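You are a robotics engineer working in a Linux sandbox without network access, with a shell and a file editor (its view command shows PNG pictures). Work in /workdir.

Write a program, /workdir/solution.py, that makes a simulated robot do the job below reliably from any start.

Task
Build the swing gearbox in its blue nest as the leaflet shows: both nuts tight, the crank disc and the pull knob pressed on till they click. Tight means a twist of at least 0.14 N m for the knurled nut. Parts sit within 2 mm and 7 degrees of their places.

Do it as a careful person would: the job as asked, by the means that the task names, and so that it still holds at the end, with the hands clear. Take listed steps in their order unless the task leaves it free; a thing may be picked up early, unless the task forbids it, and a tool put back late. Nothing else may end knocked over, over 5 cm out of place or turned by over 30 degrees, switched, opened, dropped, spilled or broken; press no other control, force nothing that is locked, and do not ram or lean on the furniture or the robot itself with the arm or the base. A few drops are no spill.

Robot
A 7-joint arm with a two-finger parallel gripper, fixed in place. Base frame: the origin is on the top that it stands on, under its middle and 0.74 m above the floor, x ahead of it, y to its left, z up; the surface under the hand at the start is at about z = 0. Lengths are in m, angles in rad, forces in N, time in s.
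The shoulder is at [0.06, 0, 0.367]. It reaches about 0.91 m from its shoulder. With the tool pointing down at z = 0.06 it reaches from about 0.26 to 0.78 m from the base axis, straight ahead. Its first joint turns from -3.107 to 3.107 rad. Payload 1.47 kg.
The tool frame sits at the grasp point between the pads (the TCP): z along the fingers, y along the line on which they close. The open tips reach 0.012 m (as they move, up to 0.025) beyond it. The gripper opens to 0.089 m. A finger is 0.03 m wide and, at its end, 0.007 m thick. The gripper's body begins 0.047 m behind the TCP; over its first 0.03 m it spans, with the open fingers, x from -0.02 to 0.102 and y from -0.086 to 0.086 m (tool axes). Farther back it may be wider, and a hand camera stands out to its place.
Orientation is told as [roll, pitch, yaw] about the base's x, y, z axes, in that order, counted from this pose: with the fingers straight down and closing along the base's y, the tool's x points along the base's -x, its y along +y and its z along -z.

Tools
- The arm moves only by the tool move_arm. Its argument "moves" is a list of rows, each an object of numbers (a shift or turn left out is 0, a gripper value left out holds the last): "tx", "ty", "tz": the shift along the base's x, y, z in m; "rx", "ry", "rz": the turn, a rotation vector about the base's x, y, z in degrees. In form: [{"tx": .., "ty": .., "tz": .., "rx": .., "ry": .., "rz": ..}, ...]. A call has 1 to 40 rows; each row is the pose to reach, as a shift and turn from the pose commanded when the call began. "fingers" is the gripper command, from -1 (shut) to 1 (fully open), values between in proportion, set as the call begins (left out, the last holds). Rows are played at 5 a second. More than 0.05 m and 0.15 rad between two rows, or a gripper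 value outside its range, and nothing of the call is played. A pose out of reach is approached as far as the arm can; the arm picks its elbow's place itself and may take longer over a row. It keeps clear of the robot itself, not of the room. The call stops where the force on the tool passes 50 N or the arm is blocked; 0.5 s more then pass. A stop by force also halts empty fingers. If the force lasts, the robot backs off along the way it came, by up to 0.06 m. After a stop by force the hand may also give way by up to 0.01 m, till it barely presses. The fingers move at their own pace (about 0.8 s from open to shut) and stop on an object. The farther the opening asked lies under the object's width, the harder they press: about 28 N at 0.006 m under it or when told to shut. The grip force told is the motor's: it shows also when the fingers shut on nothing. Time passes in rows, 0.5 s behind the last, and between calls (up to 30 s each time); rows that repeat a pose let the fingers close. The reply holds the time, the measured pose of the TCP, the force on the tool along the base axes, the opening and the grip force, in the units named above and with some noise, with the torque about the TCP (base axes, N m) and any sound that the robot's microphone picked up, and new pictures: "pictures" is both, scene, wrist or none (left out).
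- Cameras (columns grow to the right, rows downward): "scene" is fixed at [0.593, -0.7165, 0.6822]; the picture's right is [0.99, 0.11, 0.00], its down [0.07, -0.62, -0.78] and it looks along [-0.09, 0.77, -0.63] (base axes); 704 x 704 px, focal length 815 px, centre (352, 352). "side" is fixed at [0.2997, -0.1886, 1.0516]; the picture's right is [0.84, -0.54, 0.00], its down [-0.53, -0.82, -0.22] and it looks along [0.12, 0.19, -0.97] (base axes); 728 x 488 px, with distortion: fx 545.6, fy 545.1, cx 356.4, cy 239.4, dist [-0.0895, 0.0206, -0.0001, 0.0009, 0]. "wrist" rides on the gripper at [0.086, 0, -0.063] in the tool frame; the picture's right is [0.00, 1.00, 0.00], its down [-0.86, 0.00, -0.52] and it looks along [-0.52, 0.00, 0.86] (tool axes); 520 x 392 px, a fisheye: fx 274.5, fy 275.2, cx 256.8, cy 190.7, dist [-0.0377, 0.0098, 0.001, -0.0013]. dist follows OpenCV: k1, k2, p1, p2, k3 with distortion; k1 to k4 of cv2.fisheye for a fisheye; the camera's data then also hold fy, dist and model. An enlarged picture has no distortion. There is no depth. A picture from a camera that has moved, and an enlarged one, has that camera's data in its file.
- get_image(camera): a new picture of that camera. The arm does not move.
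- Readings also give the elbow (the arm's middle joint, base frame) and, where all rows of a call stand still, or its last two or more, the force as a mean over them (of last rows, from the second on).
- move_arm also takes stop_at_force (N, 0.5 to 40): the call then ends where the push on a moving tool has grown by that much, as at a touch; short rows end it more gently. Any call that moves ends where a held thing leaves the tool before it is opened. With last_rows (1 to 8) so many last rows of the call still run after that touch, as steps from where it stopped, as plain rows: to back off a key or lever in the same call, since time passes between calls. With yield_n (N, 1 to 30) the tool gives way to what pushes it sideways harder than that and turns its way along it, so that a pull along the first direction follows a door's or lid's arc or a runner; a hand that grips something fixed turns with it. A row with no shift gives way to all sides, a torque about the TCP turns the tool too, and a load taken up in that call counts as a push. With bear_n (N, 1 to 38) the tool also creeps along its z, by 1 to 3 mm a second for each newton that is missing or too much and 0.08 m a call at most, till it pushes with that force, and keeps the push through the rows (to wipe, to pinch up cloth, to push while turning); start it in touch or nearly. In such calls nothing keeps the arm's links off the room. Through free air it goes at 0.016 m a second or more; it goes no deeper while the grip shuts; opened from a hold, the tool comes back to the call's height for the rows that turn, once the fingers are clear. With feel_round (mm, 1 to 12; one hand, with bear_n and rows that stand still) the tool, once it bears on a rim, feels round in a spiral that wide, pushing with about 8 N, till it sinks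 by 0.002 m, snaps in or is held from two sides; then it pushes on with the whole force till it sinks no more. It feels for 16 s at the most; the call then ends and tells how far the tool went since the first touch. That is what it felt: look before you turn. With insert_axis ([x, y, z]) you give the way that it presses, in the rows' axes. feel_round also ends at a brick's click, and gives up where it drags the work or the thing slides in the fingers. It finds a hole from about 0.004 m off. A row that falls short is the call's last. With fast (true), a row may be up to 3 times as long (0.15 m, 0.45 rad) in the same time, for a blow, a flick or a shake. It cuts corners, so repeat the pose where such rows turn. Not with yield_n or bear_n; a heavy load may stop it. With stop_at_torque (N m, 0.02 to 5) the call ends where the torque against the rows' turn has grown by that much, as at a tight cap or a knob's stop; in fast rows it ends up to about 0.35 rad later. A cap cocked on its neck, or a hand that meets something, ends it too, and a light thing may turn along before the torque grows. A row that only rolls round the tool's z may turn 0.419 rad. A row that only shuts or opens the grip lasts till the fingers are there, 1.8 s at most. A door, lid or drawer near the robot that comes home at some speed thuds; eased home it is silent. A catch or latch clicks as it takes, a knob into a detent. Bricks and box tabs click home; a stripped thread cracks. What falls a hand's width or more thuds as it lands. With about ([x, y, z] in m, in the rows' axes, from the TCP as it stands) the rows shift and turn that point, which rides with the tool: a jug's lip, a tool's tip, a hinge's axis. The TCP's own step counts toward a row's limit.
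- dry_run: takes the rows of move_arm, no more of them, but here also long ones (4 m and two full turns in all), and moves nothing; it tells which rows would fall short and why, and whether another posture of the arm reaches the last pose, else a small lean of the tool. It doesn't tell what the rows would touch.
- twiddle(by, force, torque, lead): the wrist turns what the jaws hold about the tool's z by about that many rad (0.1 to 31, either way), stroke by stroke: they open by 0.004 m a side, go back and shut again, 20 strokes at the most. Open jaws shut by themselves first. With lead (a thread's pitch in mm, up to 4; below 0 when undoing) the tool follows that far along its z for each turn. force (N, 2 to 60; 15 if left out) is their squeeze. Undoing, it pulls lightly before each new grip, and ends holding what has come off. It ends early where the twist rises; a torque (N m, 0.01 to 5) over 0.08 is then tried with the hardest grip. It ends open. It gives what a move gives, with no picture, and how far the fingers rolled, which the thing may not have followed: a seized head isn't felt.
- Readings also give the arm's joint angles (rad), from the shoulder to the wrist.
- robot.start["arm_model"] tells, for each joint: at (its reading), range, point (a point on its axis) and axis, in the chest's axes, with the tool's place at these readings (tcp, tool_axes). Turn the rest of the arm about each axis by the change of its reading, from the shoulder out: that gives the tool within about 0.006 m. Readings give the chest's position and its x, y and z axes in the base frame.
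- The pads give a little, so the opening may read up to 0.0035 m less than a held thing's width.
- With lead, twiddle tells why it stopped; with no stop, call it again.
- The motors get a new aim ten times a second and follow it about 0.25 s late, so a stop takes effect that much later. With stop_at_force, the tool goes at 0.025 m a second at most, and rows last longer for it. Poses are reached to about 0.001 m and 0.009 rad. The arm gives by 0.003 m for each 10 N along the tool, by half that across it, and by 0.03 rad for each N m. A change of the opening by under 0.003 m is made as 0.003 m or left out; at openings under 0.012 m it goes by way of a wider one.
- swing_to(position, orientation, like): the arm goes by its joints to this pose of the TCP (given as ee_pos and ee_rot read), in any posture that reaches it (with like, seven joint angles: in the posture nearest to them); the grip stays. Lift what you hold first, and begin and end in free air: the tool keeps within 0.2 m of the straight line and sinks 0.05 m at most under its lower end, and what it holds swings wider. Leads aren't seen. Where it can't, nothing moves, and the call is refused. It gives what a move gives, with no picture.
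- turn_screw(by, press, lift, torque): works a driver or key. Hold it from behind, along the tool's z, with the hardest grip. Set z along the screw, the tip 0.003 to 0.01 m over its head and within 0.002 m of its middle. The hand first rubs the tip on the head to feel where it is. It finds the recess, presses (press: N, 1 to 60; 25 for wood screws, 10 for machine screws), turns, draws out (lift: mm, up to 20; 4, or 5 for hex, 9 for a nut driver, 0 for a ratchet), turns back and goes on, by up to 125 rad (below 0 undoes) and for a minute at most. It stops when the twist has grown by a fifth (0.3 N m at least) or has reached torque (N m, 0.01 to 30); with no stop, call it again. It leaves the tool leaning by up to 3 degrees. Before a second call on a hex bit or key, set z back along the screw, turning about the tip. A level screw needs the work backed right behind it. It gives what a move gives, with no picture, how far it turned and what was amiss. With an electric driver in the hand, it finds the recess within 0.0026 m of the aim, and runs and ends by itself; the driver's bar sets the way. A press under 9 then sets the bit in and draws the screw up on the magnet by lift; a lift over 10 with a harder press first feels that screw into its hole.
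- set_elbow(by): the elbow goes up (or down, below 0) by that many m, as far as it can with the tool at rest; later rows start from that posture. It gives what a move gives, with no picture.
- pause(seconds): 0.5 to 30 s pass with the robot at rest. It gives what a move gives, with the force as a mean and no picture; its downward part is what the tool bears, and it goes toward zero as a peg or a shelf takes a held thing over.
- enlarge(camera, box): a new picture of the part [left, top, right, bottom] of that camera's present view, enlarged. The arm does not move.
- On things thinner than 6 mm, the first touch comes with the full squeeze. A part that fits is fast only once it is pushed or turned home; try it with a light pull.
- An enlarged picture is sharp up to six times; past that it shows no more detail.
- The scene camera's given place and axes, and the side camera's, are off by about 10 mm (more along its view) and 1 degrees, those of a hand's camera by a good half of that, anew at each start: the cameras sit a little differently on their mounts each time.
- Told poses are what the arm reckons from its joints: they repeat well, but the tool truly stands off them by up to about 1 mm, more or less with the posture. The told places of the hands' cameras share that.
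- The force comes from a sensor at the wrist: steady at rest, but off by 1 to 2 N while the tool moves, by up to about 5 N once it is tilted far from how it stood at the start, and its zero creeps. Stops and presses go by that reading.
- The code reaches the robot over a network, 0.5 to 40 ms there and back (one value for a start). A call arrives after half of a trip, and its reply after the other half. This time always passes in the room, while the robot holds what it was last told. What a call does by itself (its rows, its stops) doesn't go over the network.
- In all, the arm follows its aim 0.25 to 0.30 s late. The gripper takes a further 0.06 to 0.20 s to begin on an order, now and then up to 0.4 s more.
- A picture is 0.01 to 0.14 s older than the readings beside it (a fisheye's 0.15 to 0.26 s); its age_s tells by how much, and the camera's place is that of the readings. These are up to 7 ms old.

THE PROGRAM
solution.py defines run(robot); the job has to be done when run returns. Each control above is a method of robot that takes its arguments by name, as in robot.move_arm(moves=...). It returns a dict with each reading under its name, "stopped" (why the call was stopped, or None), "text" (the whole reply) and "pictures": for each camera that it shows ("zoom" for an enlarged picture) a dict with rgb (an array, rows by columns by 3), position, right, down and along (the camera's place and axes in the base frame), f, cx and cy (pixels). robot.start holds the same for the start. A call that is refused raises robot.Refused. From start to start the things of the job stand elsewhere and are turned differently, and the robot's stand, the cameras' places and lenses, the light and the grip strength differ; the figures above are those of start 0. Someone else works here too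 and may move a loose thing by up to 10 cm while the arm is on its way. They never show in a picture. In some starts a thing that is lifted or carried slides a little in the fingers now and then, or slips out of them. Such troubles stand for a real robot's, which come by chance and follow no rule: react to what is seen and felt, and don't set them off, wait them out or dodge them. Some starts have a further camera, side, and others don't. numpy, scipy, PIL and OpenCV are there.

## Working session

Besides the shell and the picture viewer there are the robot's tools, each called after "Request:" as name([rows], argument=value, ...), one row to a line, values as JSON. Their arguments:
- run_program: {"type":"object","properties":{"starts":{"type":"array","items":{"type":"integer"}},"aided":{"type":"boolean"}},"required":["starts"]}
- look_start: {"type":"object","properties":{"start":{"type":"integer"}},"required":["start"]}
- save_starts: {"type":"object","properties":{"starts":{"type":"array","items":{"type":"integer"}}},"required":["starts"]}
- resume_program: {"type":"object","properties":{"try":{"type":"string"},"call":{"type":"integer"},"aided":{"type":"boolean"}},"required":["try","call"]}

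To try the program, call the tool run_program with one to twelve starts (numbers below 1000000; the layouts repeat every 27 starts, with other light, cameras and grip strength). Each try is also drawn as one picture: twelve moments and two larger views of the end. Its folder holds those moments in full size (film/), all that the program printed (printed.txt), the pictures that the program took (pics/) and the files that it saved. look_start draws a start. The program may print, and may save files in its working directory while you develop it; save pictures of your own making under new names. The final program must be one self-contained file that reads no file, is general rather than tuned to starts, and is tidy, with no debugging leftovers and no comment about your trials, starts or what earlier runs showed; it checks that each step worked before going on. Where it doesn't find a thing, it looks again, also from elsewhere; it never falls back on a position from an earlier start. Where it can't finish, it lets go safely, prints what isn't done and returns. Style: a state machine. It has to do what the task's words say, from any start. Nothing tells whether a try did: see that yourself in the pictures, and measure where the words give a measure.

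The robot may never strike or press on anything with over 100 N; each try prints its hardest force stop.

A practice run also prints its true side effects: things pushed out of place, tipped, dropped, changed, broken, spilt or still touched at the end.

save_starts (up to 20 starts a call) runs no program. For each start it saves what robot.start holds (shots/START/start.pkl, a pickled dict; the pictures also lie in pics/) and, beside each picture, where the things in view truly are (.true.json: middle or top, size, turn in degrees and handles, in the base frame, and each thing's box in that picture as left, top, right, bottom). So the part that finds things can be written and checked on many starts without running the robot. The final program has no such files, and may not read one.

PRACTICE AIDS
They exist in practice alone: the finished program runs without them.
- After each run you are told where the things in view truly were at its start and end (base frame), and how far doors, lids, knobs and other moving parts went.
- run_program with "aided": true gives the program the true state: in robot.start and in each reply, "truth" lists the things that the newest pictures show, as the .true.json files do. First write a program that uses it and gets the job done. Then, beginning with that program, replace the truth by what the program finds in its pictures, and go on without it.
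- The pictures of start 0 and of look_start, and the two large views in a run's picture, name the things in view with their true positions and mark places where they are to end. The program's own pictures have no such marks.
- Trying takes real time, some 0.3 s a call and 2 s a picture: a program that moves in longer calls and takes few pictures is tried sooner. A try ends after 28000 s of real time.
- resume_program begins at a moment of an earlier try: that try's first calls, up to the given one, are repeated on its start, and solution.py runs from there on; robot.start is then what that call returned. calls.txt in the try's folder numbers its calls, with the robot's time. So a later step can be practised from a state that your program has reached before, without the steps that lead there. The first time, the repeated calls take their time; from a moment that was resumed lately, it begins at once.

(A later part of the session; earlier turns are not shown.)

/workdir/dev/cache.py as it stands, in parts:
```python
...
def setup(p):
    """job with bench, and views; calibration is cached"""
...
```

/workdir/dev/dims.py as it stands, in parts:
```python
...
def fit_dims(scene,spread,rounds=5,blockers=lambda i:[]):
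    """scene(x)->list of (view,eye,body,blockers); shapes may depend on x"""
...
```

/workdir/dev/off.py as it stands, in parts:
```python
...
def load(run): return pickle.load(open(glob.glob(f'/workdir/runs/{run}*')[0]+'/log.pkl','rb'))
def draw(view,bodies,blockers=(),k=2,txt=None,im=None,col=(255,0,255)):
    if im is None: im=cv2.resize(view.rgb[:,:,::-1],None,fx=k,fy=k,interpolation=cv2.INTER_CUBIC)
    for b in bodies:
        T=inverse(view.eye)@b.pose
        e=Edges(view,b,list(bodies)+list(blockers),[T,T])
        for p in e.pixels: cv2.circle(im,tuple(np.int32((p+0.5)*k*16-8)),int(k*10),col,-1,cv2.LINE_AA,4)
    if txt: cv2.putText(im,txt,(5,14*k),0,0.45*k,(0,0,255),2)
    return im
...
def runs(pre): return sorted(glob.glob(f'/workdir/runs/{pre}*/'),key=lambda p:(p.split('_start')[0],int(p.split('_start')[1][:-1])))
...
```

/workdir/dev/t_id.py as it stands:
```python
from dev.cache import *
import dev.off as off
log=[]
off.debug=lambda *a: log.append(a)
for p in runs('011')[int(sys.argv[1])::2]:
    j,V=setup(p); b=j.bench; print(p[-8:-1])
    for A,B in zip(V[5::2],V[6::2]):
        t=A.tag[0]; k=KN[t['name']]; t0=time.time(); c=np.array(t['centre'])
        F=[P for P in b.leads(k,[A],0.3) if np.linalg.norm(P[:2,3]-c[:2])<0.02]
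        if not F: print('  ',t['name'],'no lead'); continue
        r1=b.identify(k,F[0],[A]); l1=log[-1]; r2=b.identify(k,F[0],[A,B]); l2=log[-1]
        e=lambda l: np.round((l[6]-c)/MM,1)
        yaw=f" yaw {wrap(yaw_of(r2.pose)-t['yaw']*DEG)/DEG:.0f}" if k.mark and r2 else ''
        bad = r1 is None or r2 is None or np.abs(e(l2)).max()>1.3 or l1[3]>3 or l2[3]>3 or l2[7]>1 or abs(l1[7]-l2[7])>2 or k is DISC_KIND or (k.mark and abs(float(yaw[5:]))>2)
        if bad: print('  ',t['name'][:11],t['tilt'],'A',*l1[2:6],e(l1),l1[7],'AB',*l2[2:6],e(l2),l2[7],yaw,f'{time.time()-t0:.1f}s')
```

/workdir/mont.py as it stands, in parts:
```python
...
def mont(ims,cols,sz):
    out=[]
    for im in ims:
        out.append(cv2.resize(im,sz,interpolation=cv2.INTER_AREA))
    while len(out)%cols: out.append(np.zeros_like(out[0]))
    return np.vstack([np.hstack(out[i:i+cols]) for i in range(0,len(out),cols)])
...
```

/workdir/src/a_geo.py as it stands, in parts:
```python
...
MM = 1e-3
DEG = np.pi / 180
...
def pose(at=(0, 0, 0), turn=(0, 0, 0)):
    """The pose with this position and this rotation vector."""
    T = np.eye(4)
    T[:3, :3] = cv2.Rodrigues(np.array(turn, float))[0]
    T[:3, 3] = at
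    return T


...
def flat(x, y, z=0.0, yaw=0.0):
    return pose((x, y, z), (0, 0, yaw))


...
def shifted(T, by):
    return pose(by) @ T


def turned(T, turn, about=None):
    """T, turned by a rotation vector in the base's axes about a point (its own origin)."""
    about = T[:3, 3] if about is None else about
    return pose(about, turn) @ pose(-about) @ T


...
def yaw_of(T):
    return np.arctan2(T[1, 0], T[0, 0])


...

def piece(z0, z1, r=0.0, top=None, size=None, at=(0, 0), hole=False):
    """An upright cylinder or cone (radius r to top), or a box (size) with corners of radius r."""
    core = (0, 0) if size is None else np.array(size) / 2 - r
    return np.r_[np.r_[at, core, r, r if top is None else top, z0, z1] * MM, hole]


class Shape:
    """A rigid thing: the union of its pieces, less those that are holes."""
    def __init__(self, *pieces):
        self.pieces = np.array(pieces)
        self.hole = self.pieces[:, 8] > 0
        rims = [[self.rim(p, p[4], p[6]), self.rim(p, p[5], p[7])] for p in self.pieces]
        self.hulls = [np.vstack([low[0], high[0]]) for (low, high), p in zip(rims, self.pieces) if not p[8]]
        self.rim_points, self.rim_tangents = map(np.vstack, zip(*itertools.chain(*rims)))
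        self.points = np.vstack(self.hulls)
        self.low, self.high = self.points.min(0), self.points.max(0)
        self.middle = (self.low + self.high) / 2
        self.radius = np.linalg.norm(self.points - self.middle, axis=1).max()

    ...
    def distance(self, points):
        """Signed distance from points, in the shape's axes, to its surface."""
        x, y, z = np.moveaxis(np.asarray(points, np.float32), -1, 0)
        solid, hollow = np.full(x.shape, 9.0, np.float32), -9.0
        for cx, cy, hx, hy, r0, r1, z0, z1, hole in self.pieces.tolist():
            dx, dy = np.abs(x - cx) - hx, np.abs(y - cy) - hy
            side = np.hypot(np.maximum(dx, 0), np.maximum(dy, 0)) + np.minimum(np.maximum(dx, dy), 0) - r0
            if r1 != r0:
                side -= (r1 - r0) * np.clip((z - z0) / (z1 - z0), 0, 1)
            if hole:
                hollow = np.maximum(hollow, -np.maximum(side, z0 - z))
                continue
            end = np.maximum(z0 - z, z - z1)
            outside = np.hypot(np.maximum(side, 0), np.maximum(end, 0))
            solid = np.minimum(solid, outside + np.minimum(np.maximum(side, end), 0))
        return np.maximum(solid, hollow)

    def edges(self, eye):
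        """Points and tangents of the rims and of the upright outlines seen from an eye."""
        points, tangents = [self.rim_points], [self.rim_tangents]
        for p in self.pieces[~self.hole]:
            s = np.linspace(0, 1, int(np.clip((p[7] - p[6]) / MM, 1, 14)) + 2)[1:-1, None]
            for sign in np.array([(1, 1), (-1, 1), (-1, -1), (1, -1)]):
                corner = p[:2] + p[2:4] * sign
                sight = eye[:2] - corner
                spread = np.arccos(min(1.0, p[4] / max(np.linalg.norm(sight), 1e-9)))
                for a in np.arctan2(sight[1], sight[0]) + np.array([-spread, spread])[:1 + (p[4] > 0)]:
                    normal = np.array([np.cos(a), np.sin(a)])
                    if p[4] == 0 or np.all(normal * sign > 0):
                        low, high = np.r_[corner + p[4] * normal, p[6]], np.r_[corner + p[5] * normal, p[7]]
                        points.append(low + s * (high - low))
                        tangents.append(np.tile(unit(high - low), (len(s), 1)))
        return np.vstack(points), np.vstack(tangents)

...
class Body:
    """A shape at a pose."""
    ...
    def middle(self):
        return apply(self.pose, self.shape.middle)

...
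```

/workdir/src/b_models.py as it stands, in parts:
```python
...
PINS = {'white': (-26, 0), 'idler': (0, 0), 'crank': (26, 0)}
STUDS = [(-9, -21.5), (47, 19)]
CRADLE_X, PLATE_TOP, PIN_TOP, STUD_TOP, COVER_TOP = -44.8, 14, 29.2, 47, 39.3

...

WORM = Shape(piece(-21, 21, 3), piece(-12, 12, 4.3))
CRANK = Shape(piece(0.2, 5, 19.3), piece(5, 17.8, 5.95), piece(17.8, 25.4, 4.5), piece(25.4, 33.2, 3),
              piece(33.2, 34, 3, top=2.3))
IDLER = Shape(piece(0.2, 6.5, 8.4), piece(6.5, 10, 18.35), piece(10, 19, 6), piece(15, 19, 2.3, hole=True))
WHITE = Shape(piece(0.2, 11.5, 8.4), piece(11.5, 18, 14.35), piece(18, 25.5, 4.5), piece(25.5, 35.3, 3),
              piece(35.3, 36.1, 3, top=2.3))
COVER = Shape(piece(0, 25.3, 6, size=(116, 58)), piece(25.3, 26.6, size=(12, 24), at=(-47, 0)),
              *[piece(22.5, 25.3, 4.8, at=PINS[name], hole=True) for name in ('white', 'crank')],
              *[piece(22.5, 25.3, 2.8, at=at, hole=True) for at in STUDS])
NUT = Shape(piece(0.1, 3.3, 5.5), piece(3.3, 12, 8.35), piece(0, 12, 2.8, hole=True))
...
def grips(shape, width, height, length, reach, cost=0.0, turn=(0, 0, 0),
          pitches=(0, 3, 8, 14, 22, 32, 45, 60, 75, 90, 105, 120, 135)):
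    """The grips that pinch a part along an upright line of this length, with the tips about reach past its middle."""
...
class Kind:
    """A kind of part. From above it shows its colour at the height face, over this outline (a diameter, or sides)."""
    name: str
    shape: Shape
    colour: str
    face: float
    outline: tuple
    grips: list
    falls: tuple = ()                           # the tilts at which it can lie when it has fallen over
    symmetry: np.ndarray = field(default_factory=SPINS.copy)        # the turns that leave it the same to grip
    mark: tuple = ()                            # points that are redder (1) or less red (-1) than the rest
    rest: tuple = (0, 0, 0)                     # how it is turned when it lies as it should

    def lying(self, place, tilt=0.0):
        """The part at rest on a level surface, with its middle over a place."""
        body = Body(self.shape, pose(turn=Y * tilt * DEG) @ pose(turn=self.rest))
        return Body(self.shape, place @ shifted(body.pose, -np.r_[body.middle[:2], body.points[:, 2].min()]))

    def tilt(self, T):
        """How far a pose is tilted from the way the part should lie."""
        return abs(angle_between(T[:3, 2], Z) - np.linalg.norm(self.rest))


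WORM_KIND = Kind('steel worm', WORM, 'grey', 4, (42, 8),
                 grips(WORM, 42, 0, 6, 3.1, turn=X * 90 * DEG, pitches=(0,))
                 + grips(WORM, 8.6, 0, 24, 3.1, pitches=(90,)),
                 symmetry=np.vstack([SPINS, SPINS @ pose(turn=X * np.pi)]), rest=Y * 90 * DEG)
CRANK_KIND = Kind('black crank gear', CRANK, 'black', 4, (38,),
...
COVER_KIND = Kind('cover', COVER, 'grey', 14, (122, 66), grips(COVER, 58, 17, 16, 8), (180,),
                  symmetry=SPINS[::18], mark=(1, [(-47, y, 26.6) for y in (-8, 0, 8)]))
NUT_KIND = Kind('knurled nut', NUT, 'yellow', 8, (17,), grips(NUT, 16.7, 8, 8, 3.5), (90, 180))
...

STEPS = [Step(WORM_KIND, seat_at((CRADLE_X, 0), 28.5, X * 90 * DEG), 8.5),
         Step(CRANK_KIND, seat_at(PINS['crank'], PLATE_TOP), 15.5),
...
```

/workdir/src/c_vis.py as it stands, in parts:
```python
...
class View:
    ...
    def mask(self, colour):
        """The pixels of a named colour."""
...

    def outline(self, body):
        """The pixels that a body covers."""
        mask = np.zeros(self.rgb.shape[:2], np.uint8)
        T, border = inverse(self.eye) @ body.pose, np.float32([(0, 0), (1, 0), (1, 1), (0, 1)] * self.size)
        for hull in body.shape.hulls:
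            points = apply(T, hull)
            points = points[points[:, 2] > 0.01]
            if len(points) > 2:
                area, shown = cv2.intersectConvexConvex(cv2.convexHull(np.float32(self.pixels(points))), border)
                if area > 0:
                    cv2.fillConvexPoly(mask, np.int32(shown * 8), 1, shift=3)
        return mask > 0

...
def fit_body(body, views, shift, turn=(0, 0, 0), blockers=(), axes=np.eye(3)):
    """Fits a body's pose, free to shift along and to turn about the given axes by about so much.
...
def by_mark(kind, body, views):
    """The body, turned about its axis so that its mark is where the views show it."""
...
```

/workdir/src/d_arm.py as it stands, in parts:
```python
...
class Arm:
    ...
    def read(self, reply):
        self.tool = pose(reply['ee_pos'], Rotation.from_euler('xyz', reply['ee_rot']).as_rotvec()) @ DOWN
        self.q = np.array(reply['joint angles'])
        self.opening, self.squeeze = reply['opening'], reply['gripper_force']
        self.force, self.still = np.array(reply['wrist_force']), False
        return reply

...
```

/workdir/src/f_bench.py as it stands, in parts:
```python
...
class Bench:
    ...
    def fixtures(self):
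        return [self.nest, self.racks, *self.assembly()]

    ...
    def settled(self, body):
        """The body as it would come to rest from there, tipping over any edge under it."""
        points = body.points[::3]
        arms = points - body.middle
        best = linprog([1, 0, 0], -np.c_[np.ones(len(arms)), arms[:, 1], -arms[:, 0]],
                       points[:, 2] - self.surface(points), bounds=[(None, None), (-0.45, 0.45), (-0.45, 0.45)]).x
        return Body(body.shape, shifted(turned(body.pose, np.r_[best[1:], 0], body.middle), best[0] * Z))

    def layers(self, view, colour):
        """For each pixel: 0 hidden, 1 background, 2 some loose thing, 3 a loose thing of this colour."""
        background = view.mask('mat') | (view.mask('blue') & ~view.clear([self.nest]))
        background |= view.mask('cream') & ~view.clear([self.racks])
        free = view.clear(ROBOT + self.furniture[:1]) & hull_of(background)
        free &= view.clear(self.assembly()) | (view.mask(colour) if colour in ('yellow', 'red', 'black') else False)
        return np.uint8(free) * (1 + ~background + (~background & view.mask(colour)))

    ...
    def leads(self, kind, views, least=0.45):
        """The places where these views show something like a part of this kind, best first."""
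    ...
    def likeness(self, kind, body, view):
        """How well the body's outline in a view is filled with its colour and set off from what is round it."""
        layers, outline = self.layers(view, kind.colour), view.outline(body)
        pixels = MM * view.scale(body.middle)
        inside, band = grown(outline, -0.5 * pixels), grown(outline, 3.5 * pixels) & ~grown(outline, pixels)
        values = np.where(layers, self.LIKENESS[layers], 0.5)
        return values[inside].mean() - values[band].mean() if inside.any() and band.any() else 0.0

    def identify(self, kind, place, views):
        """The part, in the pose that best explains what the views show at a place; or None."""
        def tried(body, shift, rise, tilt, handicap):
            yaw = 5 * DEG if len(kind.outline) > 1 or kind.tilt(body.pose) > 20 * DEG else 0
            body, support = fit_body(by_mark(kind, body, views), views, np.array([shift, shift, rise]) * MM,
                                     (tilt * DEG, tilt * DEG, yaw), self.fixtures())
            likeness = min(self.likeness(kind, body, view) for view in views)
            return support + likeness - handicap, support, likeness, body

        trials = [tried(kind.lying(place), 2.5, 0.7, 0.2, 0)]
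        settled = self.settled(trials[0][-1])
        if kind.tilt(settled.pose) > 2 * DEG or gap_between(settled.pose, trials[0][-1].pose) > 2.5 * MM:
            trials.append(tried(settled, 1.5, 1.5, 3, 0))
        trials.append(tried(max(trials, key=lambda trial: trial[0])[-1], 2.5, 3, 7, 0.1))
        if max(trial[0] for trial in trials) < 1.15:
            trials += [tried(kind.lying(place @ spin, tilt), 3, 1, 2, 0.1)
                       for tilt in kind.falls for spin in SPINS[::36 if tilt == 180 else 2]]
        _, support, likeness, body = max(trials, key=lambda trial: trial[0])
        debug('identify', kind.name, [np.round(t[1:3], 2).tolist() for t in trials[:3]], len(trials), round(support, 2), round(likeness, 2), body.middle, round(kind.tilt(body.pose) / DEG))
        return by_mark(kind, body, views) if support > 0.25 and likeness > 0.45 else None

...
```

View /workdir/view/a.png

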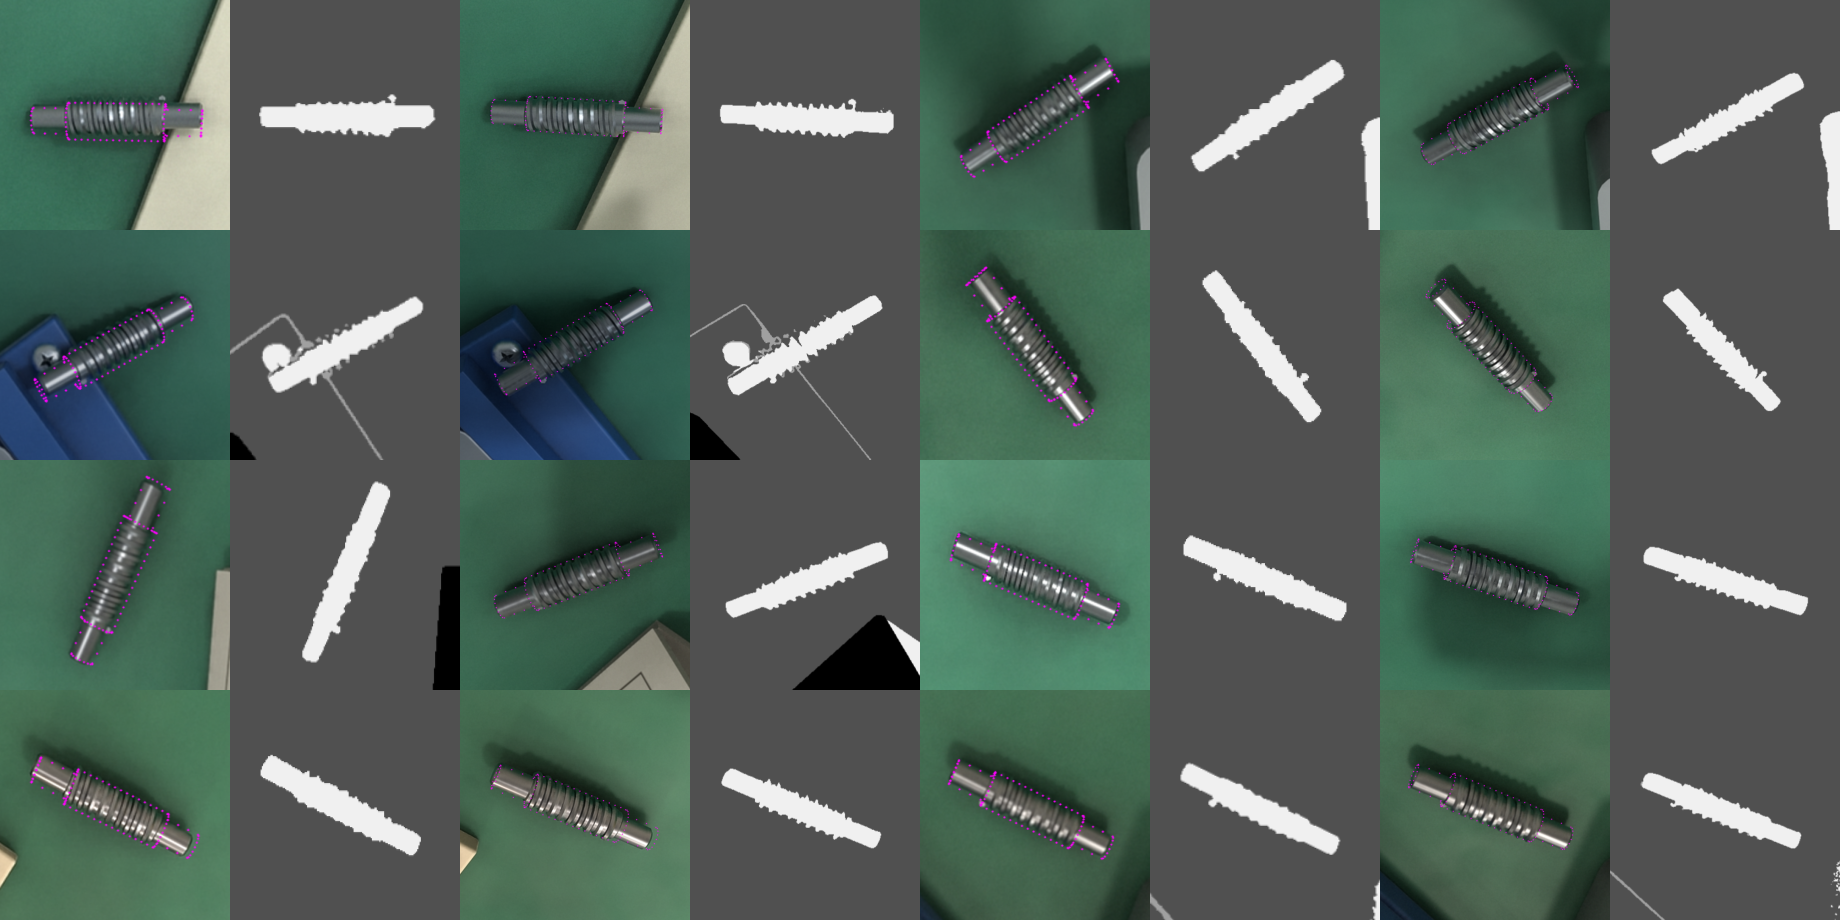

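```bash
cd /workdir && python - <<'E'
p='src/a_geo.py'; s=open(p).read()
s=s.replace('''def piece(z0, z1, r=0.0, top=None, size=None, at=(0, 0), hole=False):
    """An upright cylinder or cone (radius r to top), or a box (size) with corners of radius r."""
    core = (0, 0) if size is None else np.array(size) / 2 - r
    return np.r_[np.r_[at, core, r, r if top is None else top, z0, z1] * MM, hole]
''','''def piece(z0, z1, r=0.0, top=None, size=None, at=(0, 0), hole=False, crisp=True):
    """An upright cylinder or cone (radius r to top), or a box (size) with corners of radius r.

    Only the edges of crisp pieces are looked for in pictures.
    """
    core = (0, 0) if size is None else np.array(size) / 2 - r
    return np.r_[np.r_[at, core, r, r if top is None else top, z0, z1] * MM, hole, crisp]
''')
s=s.replace('''        self.hole = self.pieces[:, 8] > 0
''','''        self.hole, self.crisp = self.pieces[:, 8:].T > 0
''')
s=s.replace("zip(*itertools.chain(*rims)))","zip(*itertools.chain(*itertools.compress(rims, self.crisp))))")
s=s.replace("z0, z1, hole in self.pieces.tolist()","z0, z1, hole, _ in self.pieces.tolist()")
s=s.replace("for p in self.pieces[~self.hole]:","for p in self.pieces[self.crisp & ~self.hole]:")
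open(p,'w').write(s)
p='src/b_models.py'; s=open(p).read()
s=s.replace("WORM = Shape(piece(-21, 21, 3), piece(-12, 12, 4.3))","WORM = Shape(piece(-21, -11, 3), piece(11, 21, 3), piece(-12.2, 12.2, 4.2, crisp=False))")
open(p,'w').write(s)
E
cat > dev/t_dims3.py <<'E'
from dev.cache import *
from dev.dims import fit_dims
from functools import lru_cache
M={'steel worm':(dict(l=21,r=3),lambda d:Shape(piece(-d.l,-11,d.r),piece(11,d.l,d.r),piece(-12.2,12.2,4.2,crisp=False))),
'idler gear':(dict(g0=6.5,g1=10,R=18.35,h=19,r=6,b=2.3,p=8.4),lambda d:Shape(piece(0.2,d.g0,d.p),piece(d.g0,d.g1,d.R),piece(d.g1,d.h,d.r),piece(15,d.h,d.b,hole=True))),
'crank gear':(dict(g1=5,R=19.3,h=17.8,r=5.95,h2=25.4,r2=4.5,r3=3,t=34),lambda d:Shape(piece(0.2,d.g1,d.R),piece(d.g1,d.h,d.r),piece(d.h,d.h2,d.r2),piece(d.h2,d.t-.8,d.r3),piece(d.t-.8,d.t,d.r3,top=2.3))),
'worm gear':(dict(p=8.4,g0=11.5,g1=18,R=14.35,h2=25.5,r2=4.5,r3=3,t=36.1),lambda d:Shape(piece(0.2,d.g0,d.p),piece(d.g0,d.g1,d.R),piece(d.g1,d.h2,d.r2),piece(d.h2,d.t-.8,d.r3),piece(d.t-.8,d.t,d.r3,top=2.3))),
'gearbox cover':(dict(h=25.3,l=116,w=58,c=6,lx=-47,lh=26.6,ll=12,lw=24,a=4.8,b=2.8),lambda d:Shape(piece(0,d.h,d.c,size=(d.l,d.w)),piece(d.h,d.lh,size=(d.ll,d.lw),at=(d.lx,0)),*[piece(22.5,d.h,d.a,at=PINS[n],hole=True) for n in('white','crank')],*[piece(22.5,d.h,d.b,at=at,hole=True) for at in STUDS])),
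}
S={n:[] for n in M}
for p in runs('011'):
    j,V=setup(p); b=j.bench
    for A,B in zip(V[5::2],V[6::2]):
        t=A.tag[0]; k=KN[t['name']]; c=np.array(t['centre'])
        if t['name'] not in M: continue
        F=[P for P in b.leads(k,[A],0.2) if np.linalg.norm(P[:2,3]-c[:2])<0.02]
        r=b.identify(k,F[0],[A,B])
        if t['name']=='steel worm': r1=b.identify(k,F[0],[A]); print(p[-8:],r1 and ((r1.middle-c)/MM,round(k.tilt(r1.pose)/DEG)),r and ((r.middle-c)/MM,round(k.tilt(r.pose)/DEG)))
        if r and k.tilt(r.pose)<0.02 and t['foot_top_z'][0]<0.001: S[t['name']].append((A,B,k.lying(flat(*r.middle[:2],0,yaw_of(r.pose) if k is not WORM_KIND else np.arctan2(r.pose[1,2],r.pose[0,2]))).pose))
for n,(D,f) in M.items():
    K=list(D); mk=lru_cache(99)(lambda t:f(type('d',(),dict(zip(K,t))))); Q=S[n][:10]
    def scene(x):
        F=mk(tuple(np.array(list(D.values()))+x[:len(K)])); y=x[len(K):].reshape(-1,6)
        return [(v,v.eye,Body(F,shifted(P,d[:3]+i*d[3:])),[]) for (A,B,P),d in zip(Q,y) for i,v in enumerate((B,A))]
    x,sd=fit_dims(scene,[0.7]*len(K)+[1e-3,1e-3,3e-4,3e-4,3e-4,3e-4]*len(Q),5)
    print(n,{k:(D[k],float(round(D[k]+a,2)),float(round(s,2))) for k,a,s in zip(K,x,sd)},'z',x[len(K):].reshape(-1,6)[:,2].mean()/MM)
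E
python -m dev.t_dims3 | grep -v ^support
```

```text
start30/ (array([-0.26, -0.49, -3.67]), 8) (array([-1.52, -0.97, -2.57]), 8)
start33/ (array([-0.51,  1.77, -0.64]), 0) (array([-0.14, -1.25, -1.15]), 0)
start34/ (array([ 0.54, -0.01, -7.27]), 18) (array([-0.98,  1.29, -3.55]), 11)
start35/ None (array([ 1.14, -0.12, -0.38]), 0)
start37/ (array([ 1.74, -0.12, -1.13]), 0) (array([ 1.82,  0.01, -1.61]), 3)
start40/ (array([ 0.3 , -0.32, -1.36]), 0) (array([-0.1 , -1.76, -1.48]), 0)
start41/ (array([ 0.01,  0.81, -0.68]), 0) (array([ 0.46,  0.27, -1.44]), 0)
start42/ (array([ 0.23,  0.51, -0.26]), 0) (array([-0.22, -1.95, -1.87]), 2)
start43/ (array([-0.41,  2.82,  0.81]), 0) (array([-0.72,  0.3 , -2.27]), 0)
start45/ (array([-0.54,  1.95, -0.18]), 0) (array([-1.67, -0.07, -1.6 ]), 0)
start48/ (array([ 0.6 , -0.08, -0.68]), 0) (array([ 0.59, -0.41, -0.61]), 0)
start52/ (array([-1.11,  0.88, -1.57]), 0) (array([-0.91,  1.88, -2.24]), 0)
steel worm {'l': (21, 20.57, 0.03), 'r': (3, 2.35, 0.02)} z -0.015500072527825506
idler gear {'g0': (6.5, 7.01, 0.15), 'g1': (10, 9.88, 0.13), 'R': (18.35, 18.27, 0.02), 'h': (19, 19.01, 0.13), 'r': (6, 5.8, 0.01), 'b': (2.3, 2.07, 0.02), 'p': (8.4, 8.4, 0.7)} z 0.05541165819992638
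crank gear {'g1': (5, 4.62, 0.07), 'R': (19.3, 19.31, 0.02), 'h': (17.8, 17.79, 0.07), 'r': (5.95, 5.97, 0.01), 'h2': (25.4, 25.33, 0.07), 'r2': (4.5, 4.47, 0.01), 'r3': (3, 2.95, 0.01), 't': (34, 33.93, 0.06)} z 0.06767212034857428
worm gear {'p': (8.4, 8.32, 0.13), 'g0': (11.5, 11.72, 0.21), 'g1': (18, 18.17, 0.19), 'R': (14.35, 14.24, 0.02), 'h2': (25.5, 25.71, 0.19), 'r2': (4.5, 4.48, 0.02), 'r3': (3, 2.97, 0.01), 't': (36.1, 36.45, 0.17)} z 0.02481233293390757
gearbox cover {'h': (25.3, 25.0, 0.05), 'l': (116, 115.98, 0.05), 'w': (58, 58.02, 0.03), 'c': (6, 6.24, 0.07), 'lx': (-47, -47.01, 0.02), 'lh': (26.6, 26.39, 0.06), 'll': (12, 11.96, 0.03), 'lw': (24, 23.97, 0.04), 'a': (4.8, 4.89, 0.01), 'b': (2.8, 2.78, 0.02)} z -0.20761717719744774
```

```bash
cd /workdir && python - <<'E'
p='src/b_models.py'; s=open(p).read()
s=s.replace("piece(-21, -11, 3), piece(11, 21, 3), piece(-12.2, 12.2, 4.2, crisp=False)","piece(-20.7, -11, 2.45), piece(11, 20.7, 2.45), piece(-12.2, 12.2, 4.2, crisp=False)")
s=s.replace("piece(0.2, 6.5, 8.4), piece(6.5, 10, 18.35), piece(10, 19, 6), piece(15, 19, 2.3, hole=True)","piece(0.2, 7, 8.4), piece(7, 9.9, 18.3), piece(9.9, 19, 5.85), piece(15, 19, 2.1, hole=True)")
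s=s.replace("piece(0.2, 5, 19.3), piece(5, 17.8, 5.95)","piece(0.2, 4.7, 19.3), piece(4.7, 17.8, 5.95)")
s=s.replace("piece(11.5, 18, 14.35)","piece(11.5, 18, 14.25)")
s=s.replace("piece(0, 25.3, 6, size=(116, 58)), piece(25.3, 26.6,","piece(0, 25, 6.2, size=(116, 58)), piece(25, 26.4,").replace("piece(22.5, 25.3, 4.8,","piece(22.5, 25, 4.9,").replace("piece(22.5, 25.3, 2.8,","piece(22.5, 25, 2.8,").replace("47, 39.3","47, 39").replace("y, 26.6)","y, 26.4)")
s=s.replace("grips(WORM, 42, 0, 6, 3.1,","grips(WORM, 42, 0, 5, 3,").replace("grips(WORM, 8.6, 0, 24, 3.1,","grips(WORM, 8.4, 0, 24, 3,")
open(p,'w').write(s)
E
python - <<'E'
from dev.off import *
for run in ('008','009'):
    L=load(run)
    for i,(n,t,r) in enumerate(L):
        if n=='image' and t.startswith('after'):
            print(run,t,[(x['name'][:6],x['centre'],x['foot_top_z'],x['tilt']) for x in r['truth'] if x['name'] in (t[6:],)], [(x['centre'],x['yaw']) for x in r['truth'] if x['name']=='gearbox plate'])
E
sed -i 's/^for n,(D,f) in M.items():/for n,(D,f) in list(M.items())[:1]:/; s/dict(l=21,r=3)/dict(l=20.7,r=2.45)/' dev/t_dims3.py; python -m dev.t_dims3 | grep -v ^support
```

```text
008 after steel worm [('steel ', [0.408, -0.019, 0.028], [0.024, 0.033], 180)] [([0.439, -0.051, 0.028], -45.0)]
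008 after crank gear [('crank ', [0.457, -0.07, 0.031], [0.014, 0.048], 0)] [([0.439, -0.051, 0.028], -45.0)]
008 after idler gear [('idler ', [0.431, 0.351, 0.011], [-0.007, 0.029], 26)] [([0.439, -0.051, 0.028], -45.0)]
008 after worm gear [('worm g', [0.421, -0.032, 0.032], [0.014, 0.05], 0)] [([0.439, -0.05, 0.028], -45.0)]
008 after gearbox cover [('gearbo', [0.439, -0.051, 0.028], [0.014, 0.041], 0)] [([0.439, -0.051, 0.028], -45.0)]
009 after steel worm [('steel ', [0.409, 0.058, 0.028], [0.024, 0.033], 180)] [([0.443, 0.03, 0.028], -39.0)]
009 after crank gear [('crank ', [0.463, 0.014, 0.031], [0.014, 0.048], 0)] [([0.443, 0.03, 0.028], -39.0)]
009 after idler gear [('idler ', [0.443, 0.029, 0.024], [0.014, 0.033], 0)] [([0.443, 0.03, 0.028], -39.0)]
009 after worm gear [('worm g', [0.422, 0.047, 0.032], [0.014, 0.05], 0)] [([0.443, 0.031, 0.028], -39.0)]
009 after gearbox cover [('gearbo', [0.443, 0.03, 0.028], [0.014, 0.041], 0)] [([0.443, 0.03, 0.028], -39.0)]
009 after pull knob [('pull k', [0.423, 0.046, 0.052], [0.042, 0.062], 0)] [([0.443, 0.03, 0.028], -39.0)]
009 after crank disc [('crank ', [0.469, 0.014, 0.053], [0.036, 0.07], 34)] [([0.444, 0.03, 0.028], -39.0)]
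start30/ (array([-0.56, -0.6 , -1.52]), 6) (array([-0.65, -0.57, -0.14]), 9)
start33/ (array([-0.15, -0.94, -1.01]), 0) (array([-0.61, -0.67, -0.81]), 0)
start34/ (array([-1.27,  0.76, -8.38]), 2) (array([-0.73,  0.96, -4.79]), 0)
start35/ (array([-0.24, -1.01, -1.11]), 0) (array([-0.35, -0.62,  0.59]), 0)
start37/ (array([ 1.64,  0.04, -0.32]), 0) (array([ 0.95, -0.05, -0.32]), 0)
start40/ (array([-0.1 , -0.76,  0.31]), 0) (array([-0.07, -1.13,  0.55]), 0)
start41/ (array([-0.15, -0.54, -0.91]), 0) (array([ 0.22, -0.7 , -0.85]), 0)
start42/ (array([-0.31, -0.4 , -0.26]), 0) (array([-0.57, -1.38, -0.48]), 0)
start43/ (array([-0.35,  0.4 , -0.72]), 0) (array([0.01, 0.44, 0.42]), 0)
start45/ (array([-1.94, -0.23, -4.  ]), 2) (array([-1.07, -0.17,  0.19]), 0)
start48/ (array([ 0.17, -0.35,  0.63]), 0) (array([0.4 , 0.67, 1.08]), 0)
start52/ (array([-0.97,  0.86, -0.97]), 0) (array([-0.96,  1.28, -0.5 ]), 0)
steel worm {'l': (20.7, 20.58, 0.03), 'r': (2.45, 2.32, 0.02)} z 0.04280943242334543
```

```bash
cd /workdir && sed -i 's/piece(-20.7, -11, 2.45), piece(11, 20.7, 2.45)/piece(-20.7, -11, 2.4), piece(11, 20.7, 2.4)/; s/(CRADLE_X, 0), 28.5,/(CRADLE_X, 0), 28.2,/' src/b_models.py && cat > dev/t_id3.py <<'E'
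from dev.cache import *
import dev.off as off
off.debug=print
j,V=setup('runs/011_start34/'); b=j.bench; ims=[]
for A,B in zip(V[5::2],V[6::2]):
    t=A.tag[0]; k=KN[t['name']]; c=np.array(t['centre'])
    if k is not WORM_KIND: continue
    print(t); F=b.leads(k,[A],0.2); print([P[:3,3] for P in F])
    s=b.settled(k.lying(F[0])); print(s.middle,k.tilt(s.pose)/DEG)
    r=b.identify(k,F[0],[A,B])
    for tl in (0,8,16,24):
        g=Body(WORM,turned(shifted(k.lying(F[0]).pose,Z*5*MM),F[0][:3,1]*tl*DEG*np.sign(s.pose[2,2])*-1))
        g,su=fit_body(g,[A,B],np.array([2,2,2])*MM,np.array([4,4,5])*DEG,b.fixtures()); print(tl,su,[b.likeness(k,g,v) for v in (A,B)],g.middle/MM,k.tilt(g.pose)/DEG)
        ims+=[draw(B,[g],k=1)]
    ims+=[draw(B,[r],k=1),draw(B,[s],k=1)]
cv2.imwrite('view/a.png',mont([i[110:410,110:410] for i in ims],6,(300,300)))
E
python -m dev.t_id3
```

```text
{'name': 'steel worm', 'centre': [0.222, -0.315, 0.01], 'size': [0.009, 0.042, 0.009], 'yaw': -1.0, 'tilt': 41, 'foot_top_z': [-0.003, 0.023]}
[array([ 0.22, -0.31,  0.  ])]
[ 0.22 -0.31  0.01] 15.301726948582415
identify steel worm [[0.57, 0.47], [0.6, 0.71], [0.69, 0.65]] 3 0.6 0.71 [ 0.22 -0.31  0.01] 21
0 0.571852261650649 [np.float32(0.47654188), np.float32(0.39321178)] [ 223.8  -315.08    8.14] 3.668865781784072
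8 0.518870999709149 [np.float32(0.64386195), np.float32(0.7146567)] [ 222.58 -314.92    9.77] 10.056669389077783
16 0.5932462982289859 [np.float32(0.66748685), np.float32(0.6836305)] [ 222.85 -315.      9.74] 19.025640503852046
24 0.4603319101097496 [np.float32(0.60076684), np.float32(0.60335225)] [ 221.29 -315.05   10.27] 21.982503324081048
```

View /workdir/view/a.png

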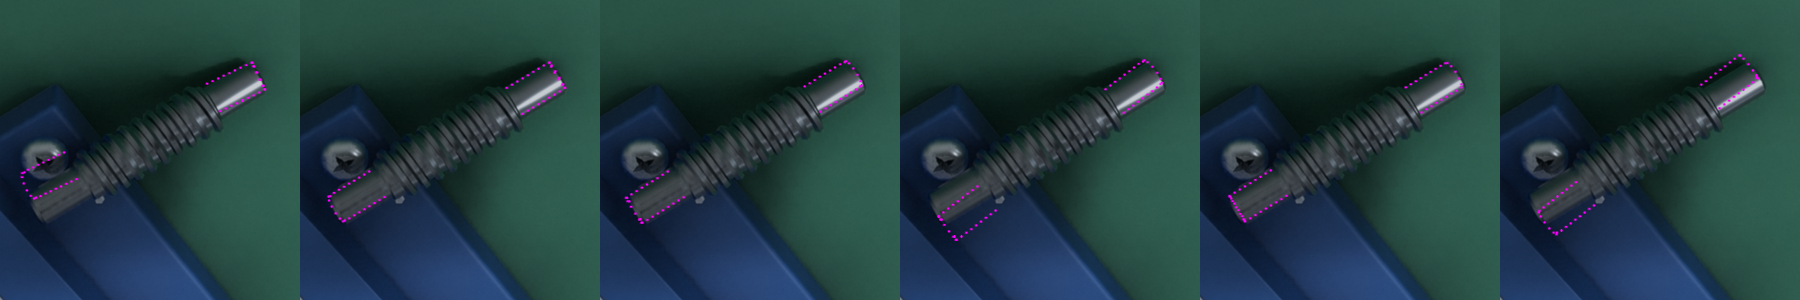

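```bash
cd /workdir && python - <<'E'
p='src/f_bench.py'; s=open(p).read()
s=s.replace('''            body, support = fit_body(by_mark(kind, body, views), views, np''','''            body, support = fit_body(by_mark(kind, body, views), pictures, np''')
s=s.replace('''        trials = [tried(kind.lying(place), 2.5''','''        pictures = [view.silhouette(self.layers(view, kind.colour) == 3) if kind.shiny else view for view in views]
        trials = [tried(kind.lying(place), 2.5''')
open(p,'w').write(s)
p='src/c_vis.py'; s=open(p).read()
s=s.replace('''    def outline(self, body):''','''    def silhouette(self, mask):
        """The view with no other edges than those of a mask."""
        view = copy.copy(self)
        view.smooth = cv2.GaussianBlur(np.dstack([np.float32(mask) * 100] * 3), (0, 0), 1.5)
        return view

    def outline(self, body):''')
open(p,'w').write(s)
p='src/b_models.py'; s=open(p).read()
s=s.replace('''when it lies as it should
''','''when it lies as it should
    shiny: bool = False                         # whether highlights would pass for its edges
''').replace("rest=Y * 90 * DEG)","rest=Y * 90 * DEG, shiny=True)")
open(p,'w').write(s)
E
sed -i 's/^        bad = .*/        bad = r1 is None or r2 is None or np.abs(e(l2)).max()>1.9 or l1[3]>3 or l2[3]>3 or l2[7]>1 or abs(l1[7]-l2[7])>2 or k is WORM_KIND/' dev/t_id.py
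(python -m dev.t_id 0 > /tmp/a.txt 2>&1 & python -m dev.t_id 1 > /tmp/b.txt 2>&1; wait); cat /tmp/a.txt /tmp/b.txt
```

```text
start30
   steel worm 10 A [[0.85, 0.86], [0.88, 0.86], [0.88, 0.86]] 3 0.88 0.86 [-0.2 -0.5  0.3] 7 AB [[0.65, 0.75], [0.85, 0.85], [0.85, 0.87]] 3 0.85 0.85 [-0.2 -0.5  1. ] 9  1.5s
start34
   steel worm 41 A [[0.66, 0.69], [0.74, 0.76], [0.73, 0.73]] 3 0.74 0.76 [-1.   0.7 -5.5] 13 AB [[0.59, 0.48], [0.66, 0.72], [0.66, 0.72]] 3 0.66 0.72 [-0.7  0.5 -1.3] 18  1.6s
   knurled nut 0 A [[0.76, 0.96], [0.89, 0.97]] 2 0.89 0.97 [-0.7 -0.2 -0. ] 11 AB [[0.8, 0.93], [0.8, 0.95]] 2 0.8 0.93 [ 1.  -0.2  0.5] 0  0.7s
start37
   knurled nut 0 A [[0.75, 0.95], [0.88, 0.96]] 2 0.88 0.96 [-0.4 -1.8  0.6] 12 AB [[0.79, 0.95], [0.8, 0.96]] 2 0.79 0.95 [-0.2 -0.6  0.1] 0  0.7s
   steel worm 176 A [[0.84, 0.83], [0.86, 0.83]] 2 0.84 0.83 [ 0.3 -0.5 -0.3] 0 AB [[0.75, 0.72], [0.76, 0.74]] 2 0.75 0.72 [1.4 0.2 0.2] 0  1.2s
   crank gear 0 A [[0.43, 0.6], [0.49, 0.6], [0.18, 0.4]] 20 0.43 0.6 [ 0.3  0.2 -0.6] 0 AB [[0.56, 0.6], [0.55, 0.6]] 2 0.56 0.6 [ 0.2  0.2 -0.2] 0  3.3s
start41
   steel worm 109 A [[0.79, 0.88], [0.79, 0.86]] 2 0.79 0.88 [-0.4 -0.6  0.1] 0 AB [[0.76, 0.83], [0.76, 0.83]] 2 0.76 0.83 [ 0.1 -1.5 -0.3] 0  1.3s
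   crank gear 12 A [[0.35, 0.93], [0.56, 0.92], [0.6, 0.92]] 3 0.56 0.92 [ 0.3 -1.7 -2.3] 10 AB [[0.3, 0.73], [0.57, 0.84], [0.65, 0.83]] 3 0.57 0.84 [ 0.6 -0.7 -1. ] 12  1.3s
start43
   steel worm 176 A [[0.92, 0.86], [0.93, 0.87]] 2 0.92 0.86 [-0.2  0.7 -0.1] 0 AB [[0.87, 0.86], [0.87, 0.86]] 2 0.87 0.86 [-0.5  0.5 -0.3] 0  1.2s
start48
   worm gear 0 A [[0.29, 0.89], [0.37, 0.9]] 2 0.29 0.89 [ 0.9 -1.1 -0.4] 0 AB [[0.4, 0.63], [0.4, 0.63], [0.19, 0.55]] 38 0.4 0.63 [ 0.8 -0.1  0.5] 0  9.7s
   steel worm 4 A [[0.67, 0.9], [0.69, 0.9]] 2 0.67 0.9 [ 0.7 -0.1  1.2] 0 AB [[0.71, 0.82], [0.71, 0.81]] 2 0.71 0.82 [0.3 0.  1.1] 0  1.1s
start33
   steel worm 176 A [[0.92, 0.82], [0.91, 0.82]] 2 0.92 0.82 [-0.  -0.6 -0.1] 0 AB [[0.72, 0.78], [0.73, 0.79]] 2 0.72 0.78 [ 0.2 -0.8  0.5] 0  1.3s
start35
   idler gear 0 A [[0.74, 1.0], [0.76, 1.0]] 2 0.74 1.0 [-0.3 -1.4 -1.8] 0 AB [[0.37, 0.0], [0.38, 0.0], [0.15, 0.0]] 39 0.37 0.0 [-0.3 -1.4 -1.5] 0  9.4s
   steel worm 176 A [[0.9, 0.82], [0.92, 0.83]] 2 0.9 0.82 [-0.5 -1.  -0.5] 0 AB [[0.79, 0.79], [0.81, 0.79]] 2 0.79 0.79 [-0.8 -1.3  0.1] 0  1.2s
   knurled nut 0 A [[0.72, 0.97], [0.82, 0.97]] 2 0.72 0.97 [-2.  -1.1 -0.6] 0 AB [[0.72, 0.66], [0.73, 0.66]] 2 0.72 0.66 [-2.2 -1.2 -0.5] 0  0.7s
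start40
   steel worm 176 A [[0.85, 0.8], [0.86, 0.81]] 2 0.85 0.8 [ 0.1 -1.1 -1. ] 0 AB [[0.81, 0.77], [0.82, 0.77]] 2 0.81 0.77 [-0.  -1.7 -0.2] 0  1.2s
   knurled nut 0 A [[0.74, 0.93], [0.84, 0.93]] 2 0.84 0.93 [ 0.2 -1.8 -2.1] 11 AB [[0.79, 0.9], [0.8, 0.92]] 2 0.79 0.9 [-0.8  0.4  0.6] 0  0.8s
start42
   steel worm 176 A [[0.91, 0.82], [0.94, 0.82]] 2 0.91 0.82 [-0.7 -1.3 -0.3] 0 AB [[0.73, 0.79], [0.75, 0.8]] 2 0.73 0.79 [-0.6 -1.5 -0.1] 0  1.0s
start45
   steel worm 176 A [[0.86, 0.86], [0.88, 0.87]] 2 0.86 0.86 [-1.1  0.1 -0.9] 0 AB [[0.81, 0.85], [0.84, 0.83]] 2 0.81 0.85 [-0.9 -0.2  0.4] 0  1.2s
start52
   worm gear 0 A [[0.62, 0.99], [0.62, 1.0]] 2 0.62 0.99 [ 0.4 -0.5 -0. ] 0 AB [[0.31, 0.0], [0.31, 0.0], [0.18, 0.0]] 38 0.31 0.0 [ 0.4 -0.5 -0. ] 0  9.3s
   steel worm 176 A [[0.9, 0.86], [0.91, 0.85]] 2 0.9 0.86 [-0.8  0.5  0.3] 0 AB [[0.83, 0.85], [0.83, 0.85]] 2 0.83 0.85 [-0.9 -0.1  0.9] 0  0.9s
```

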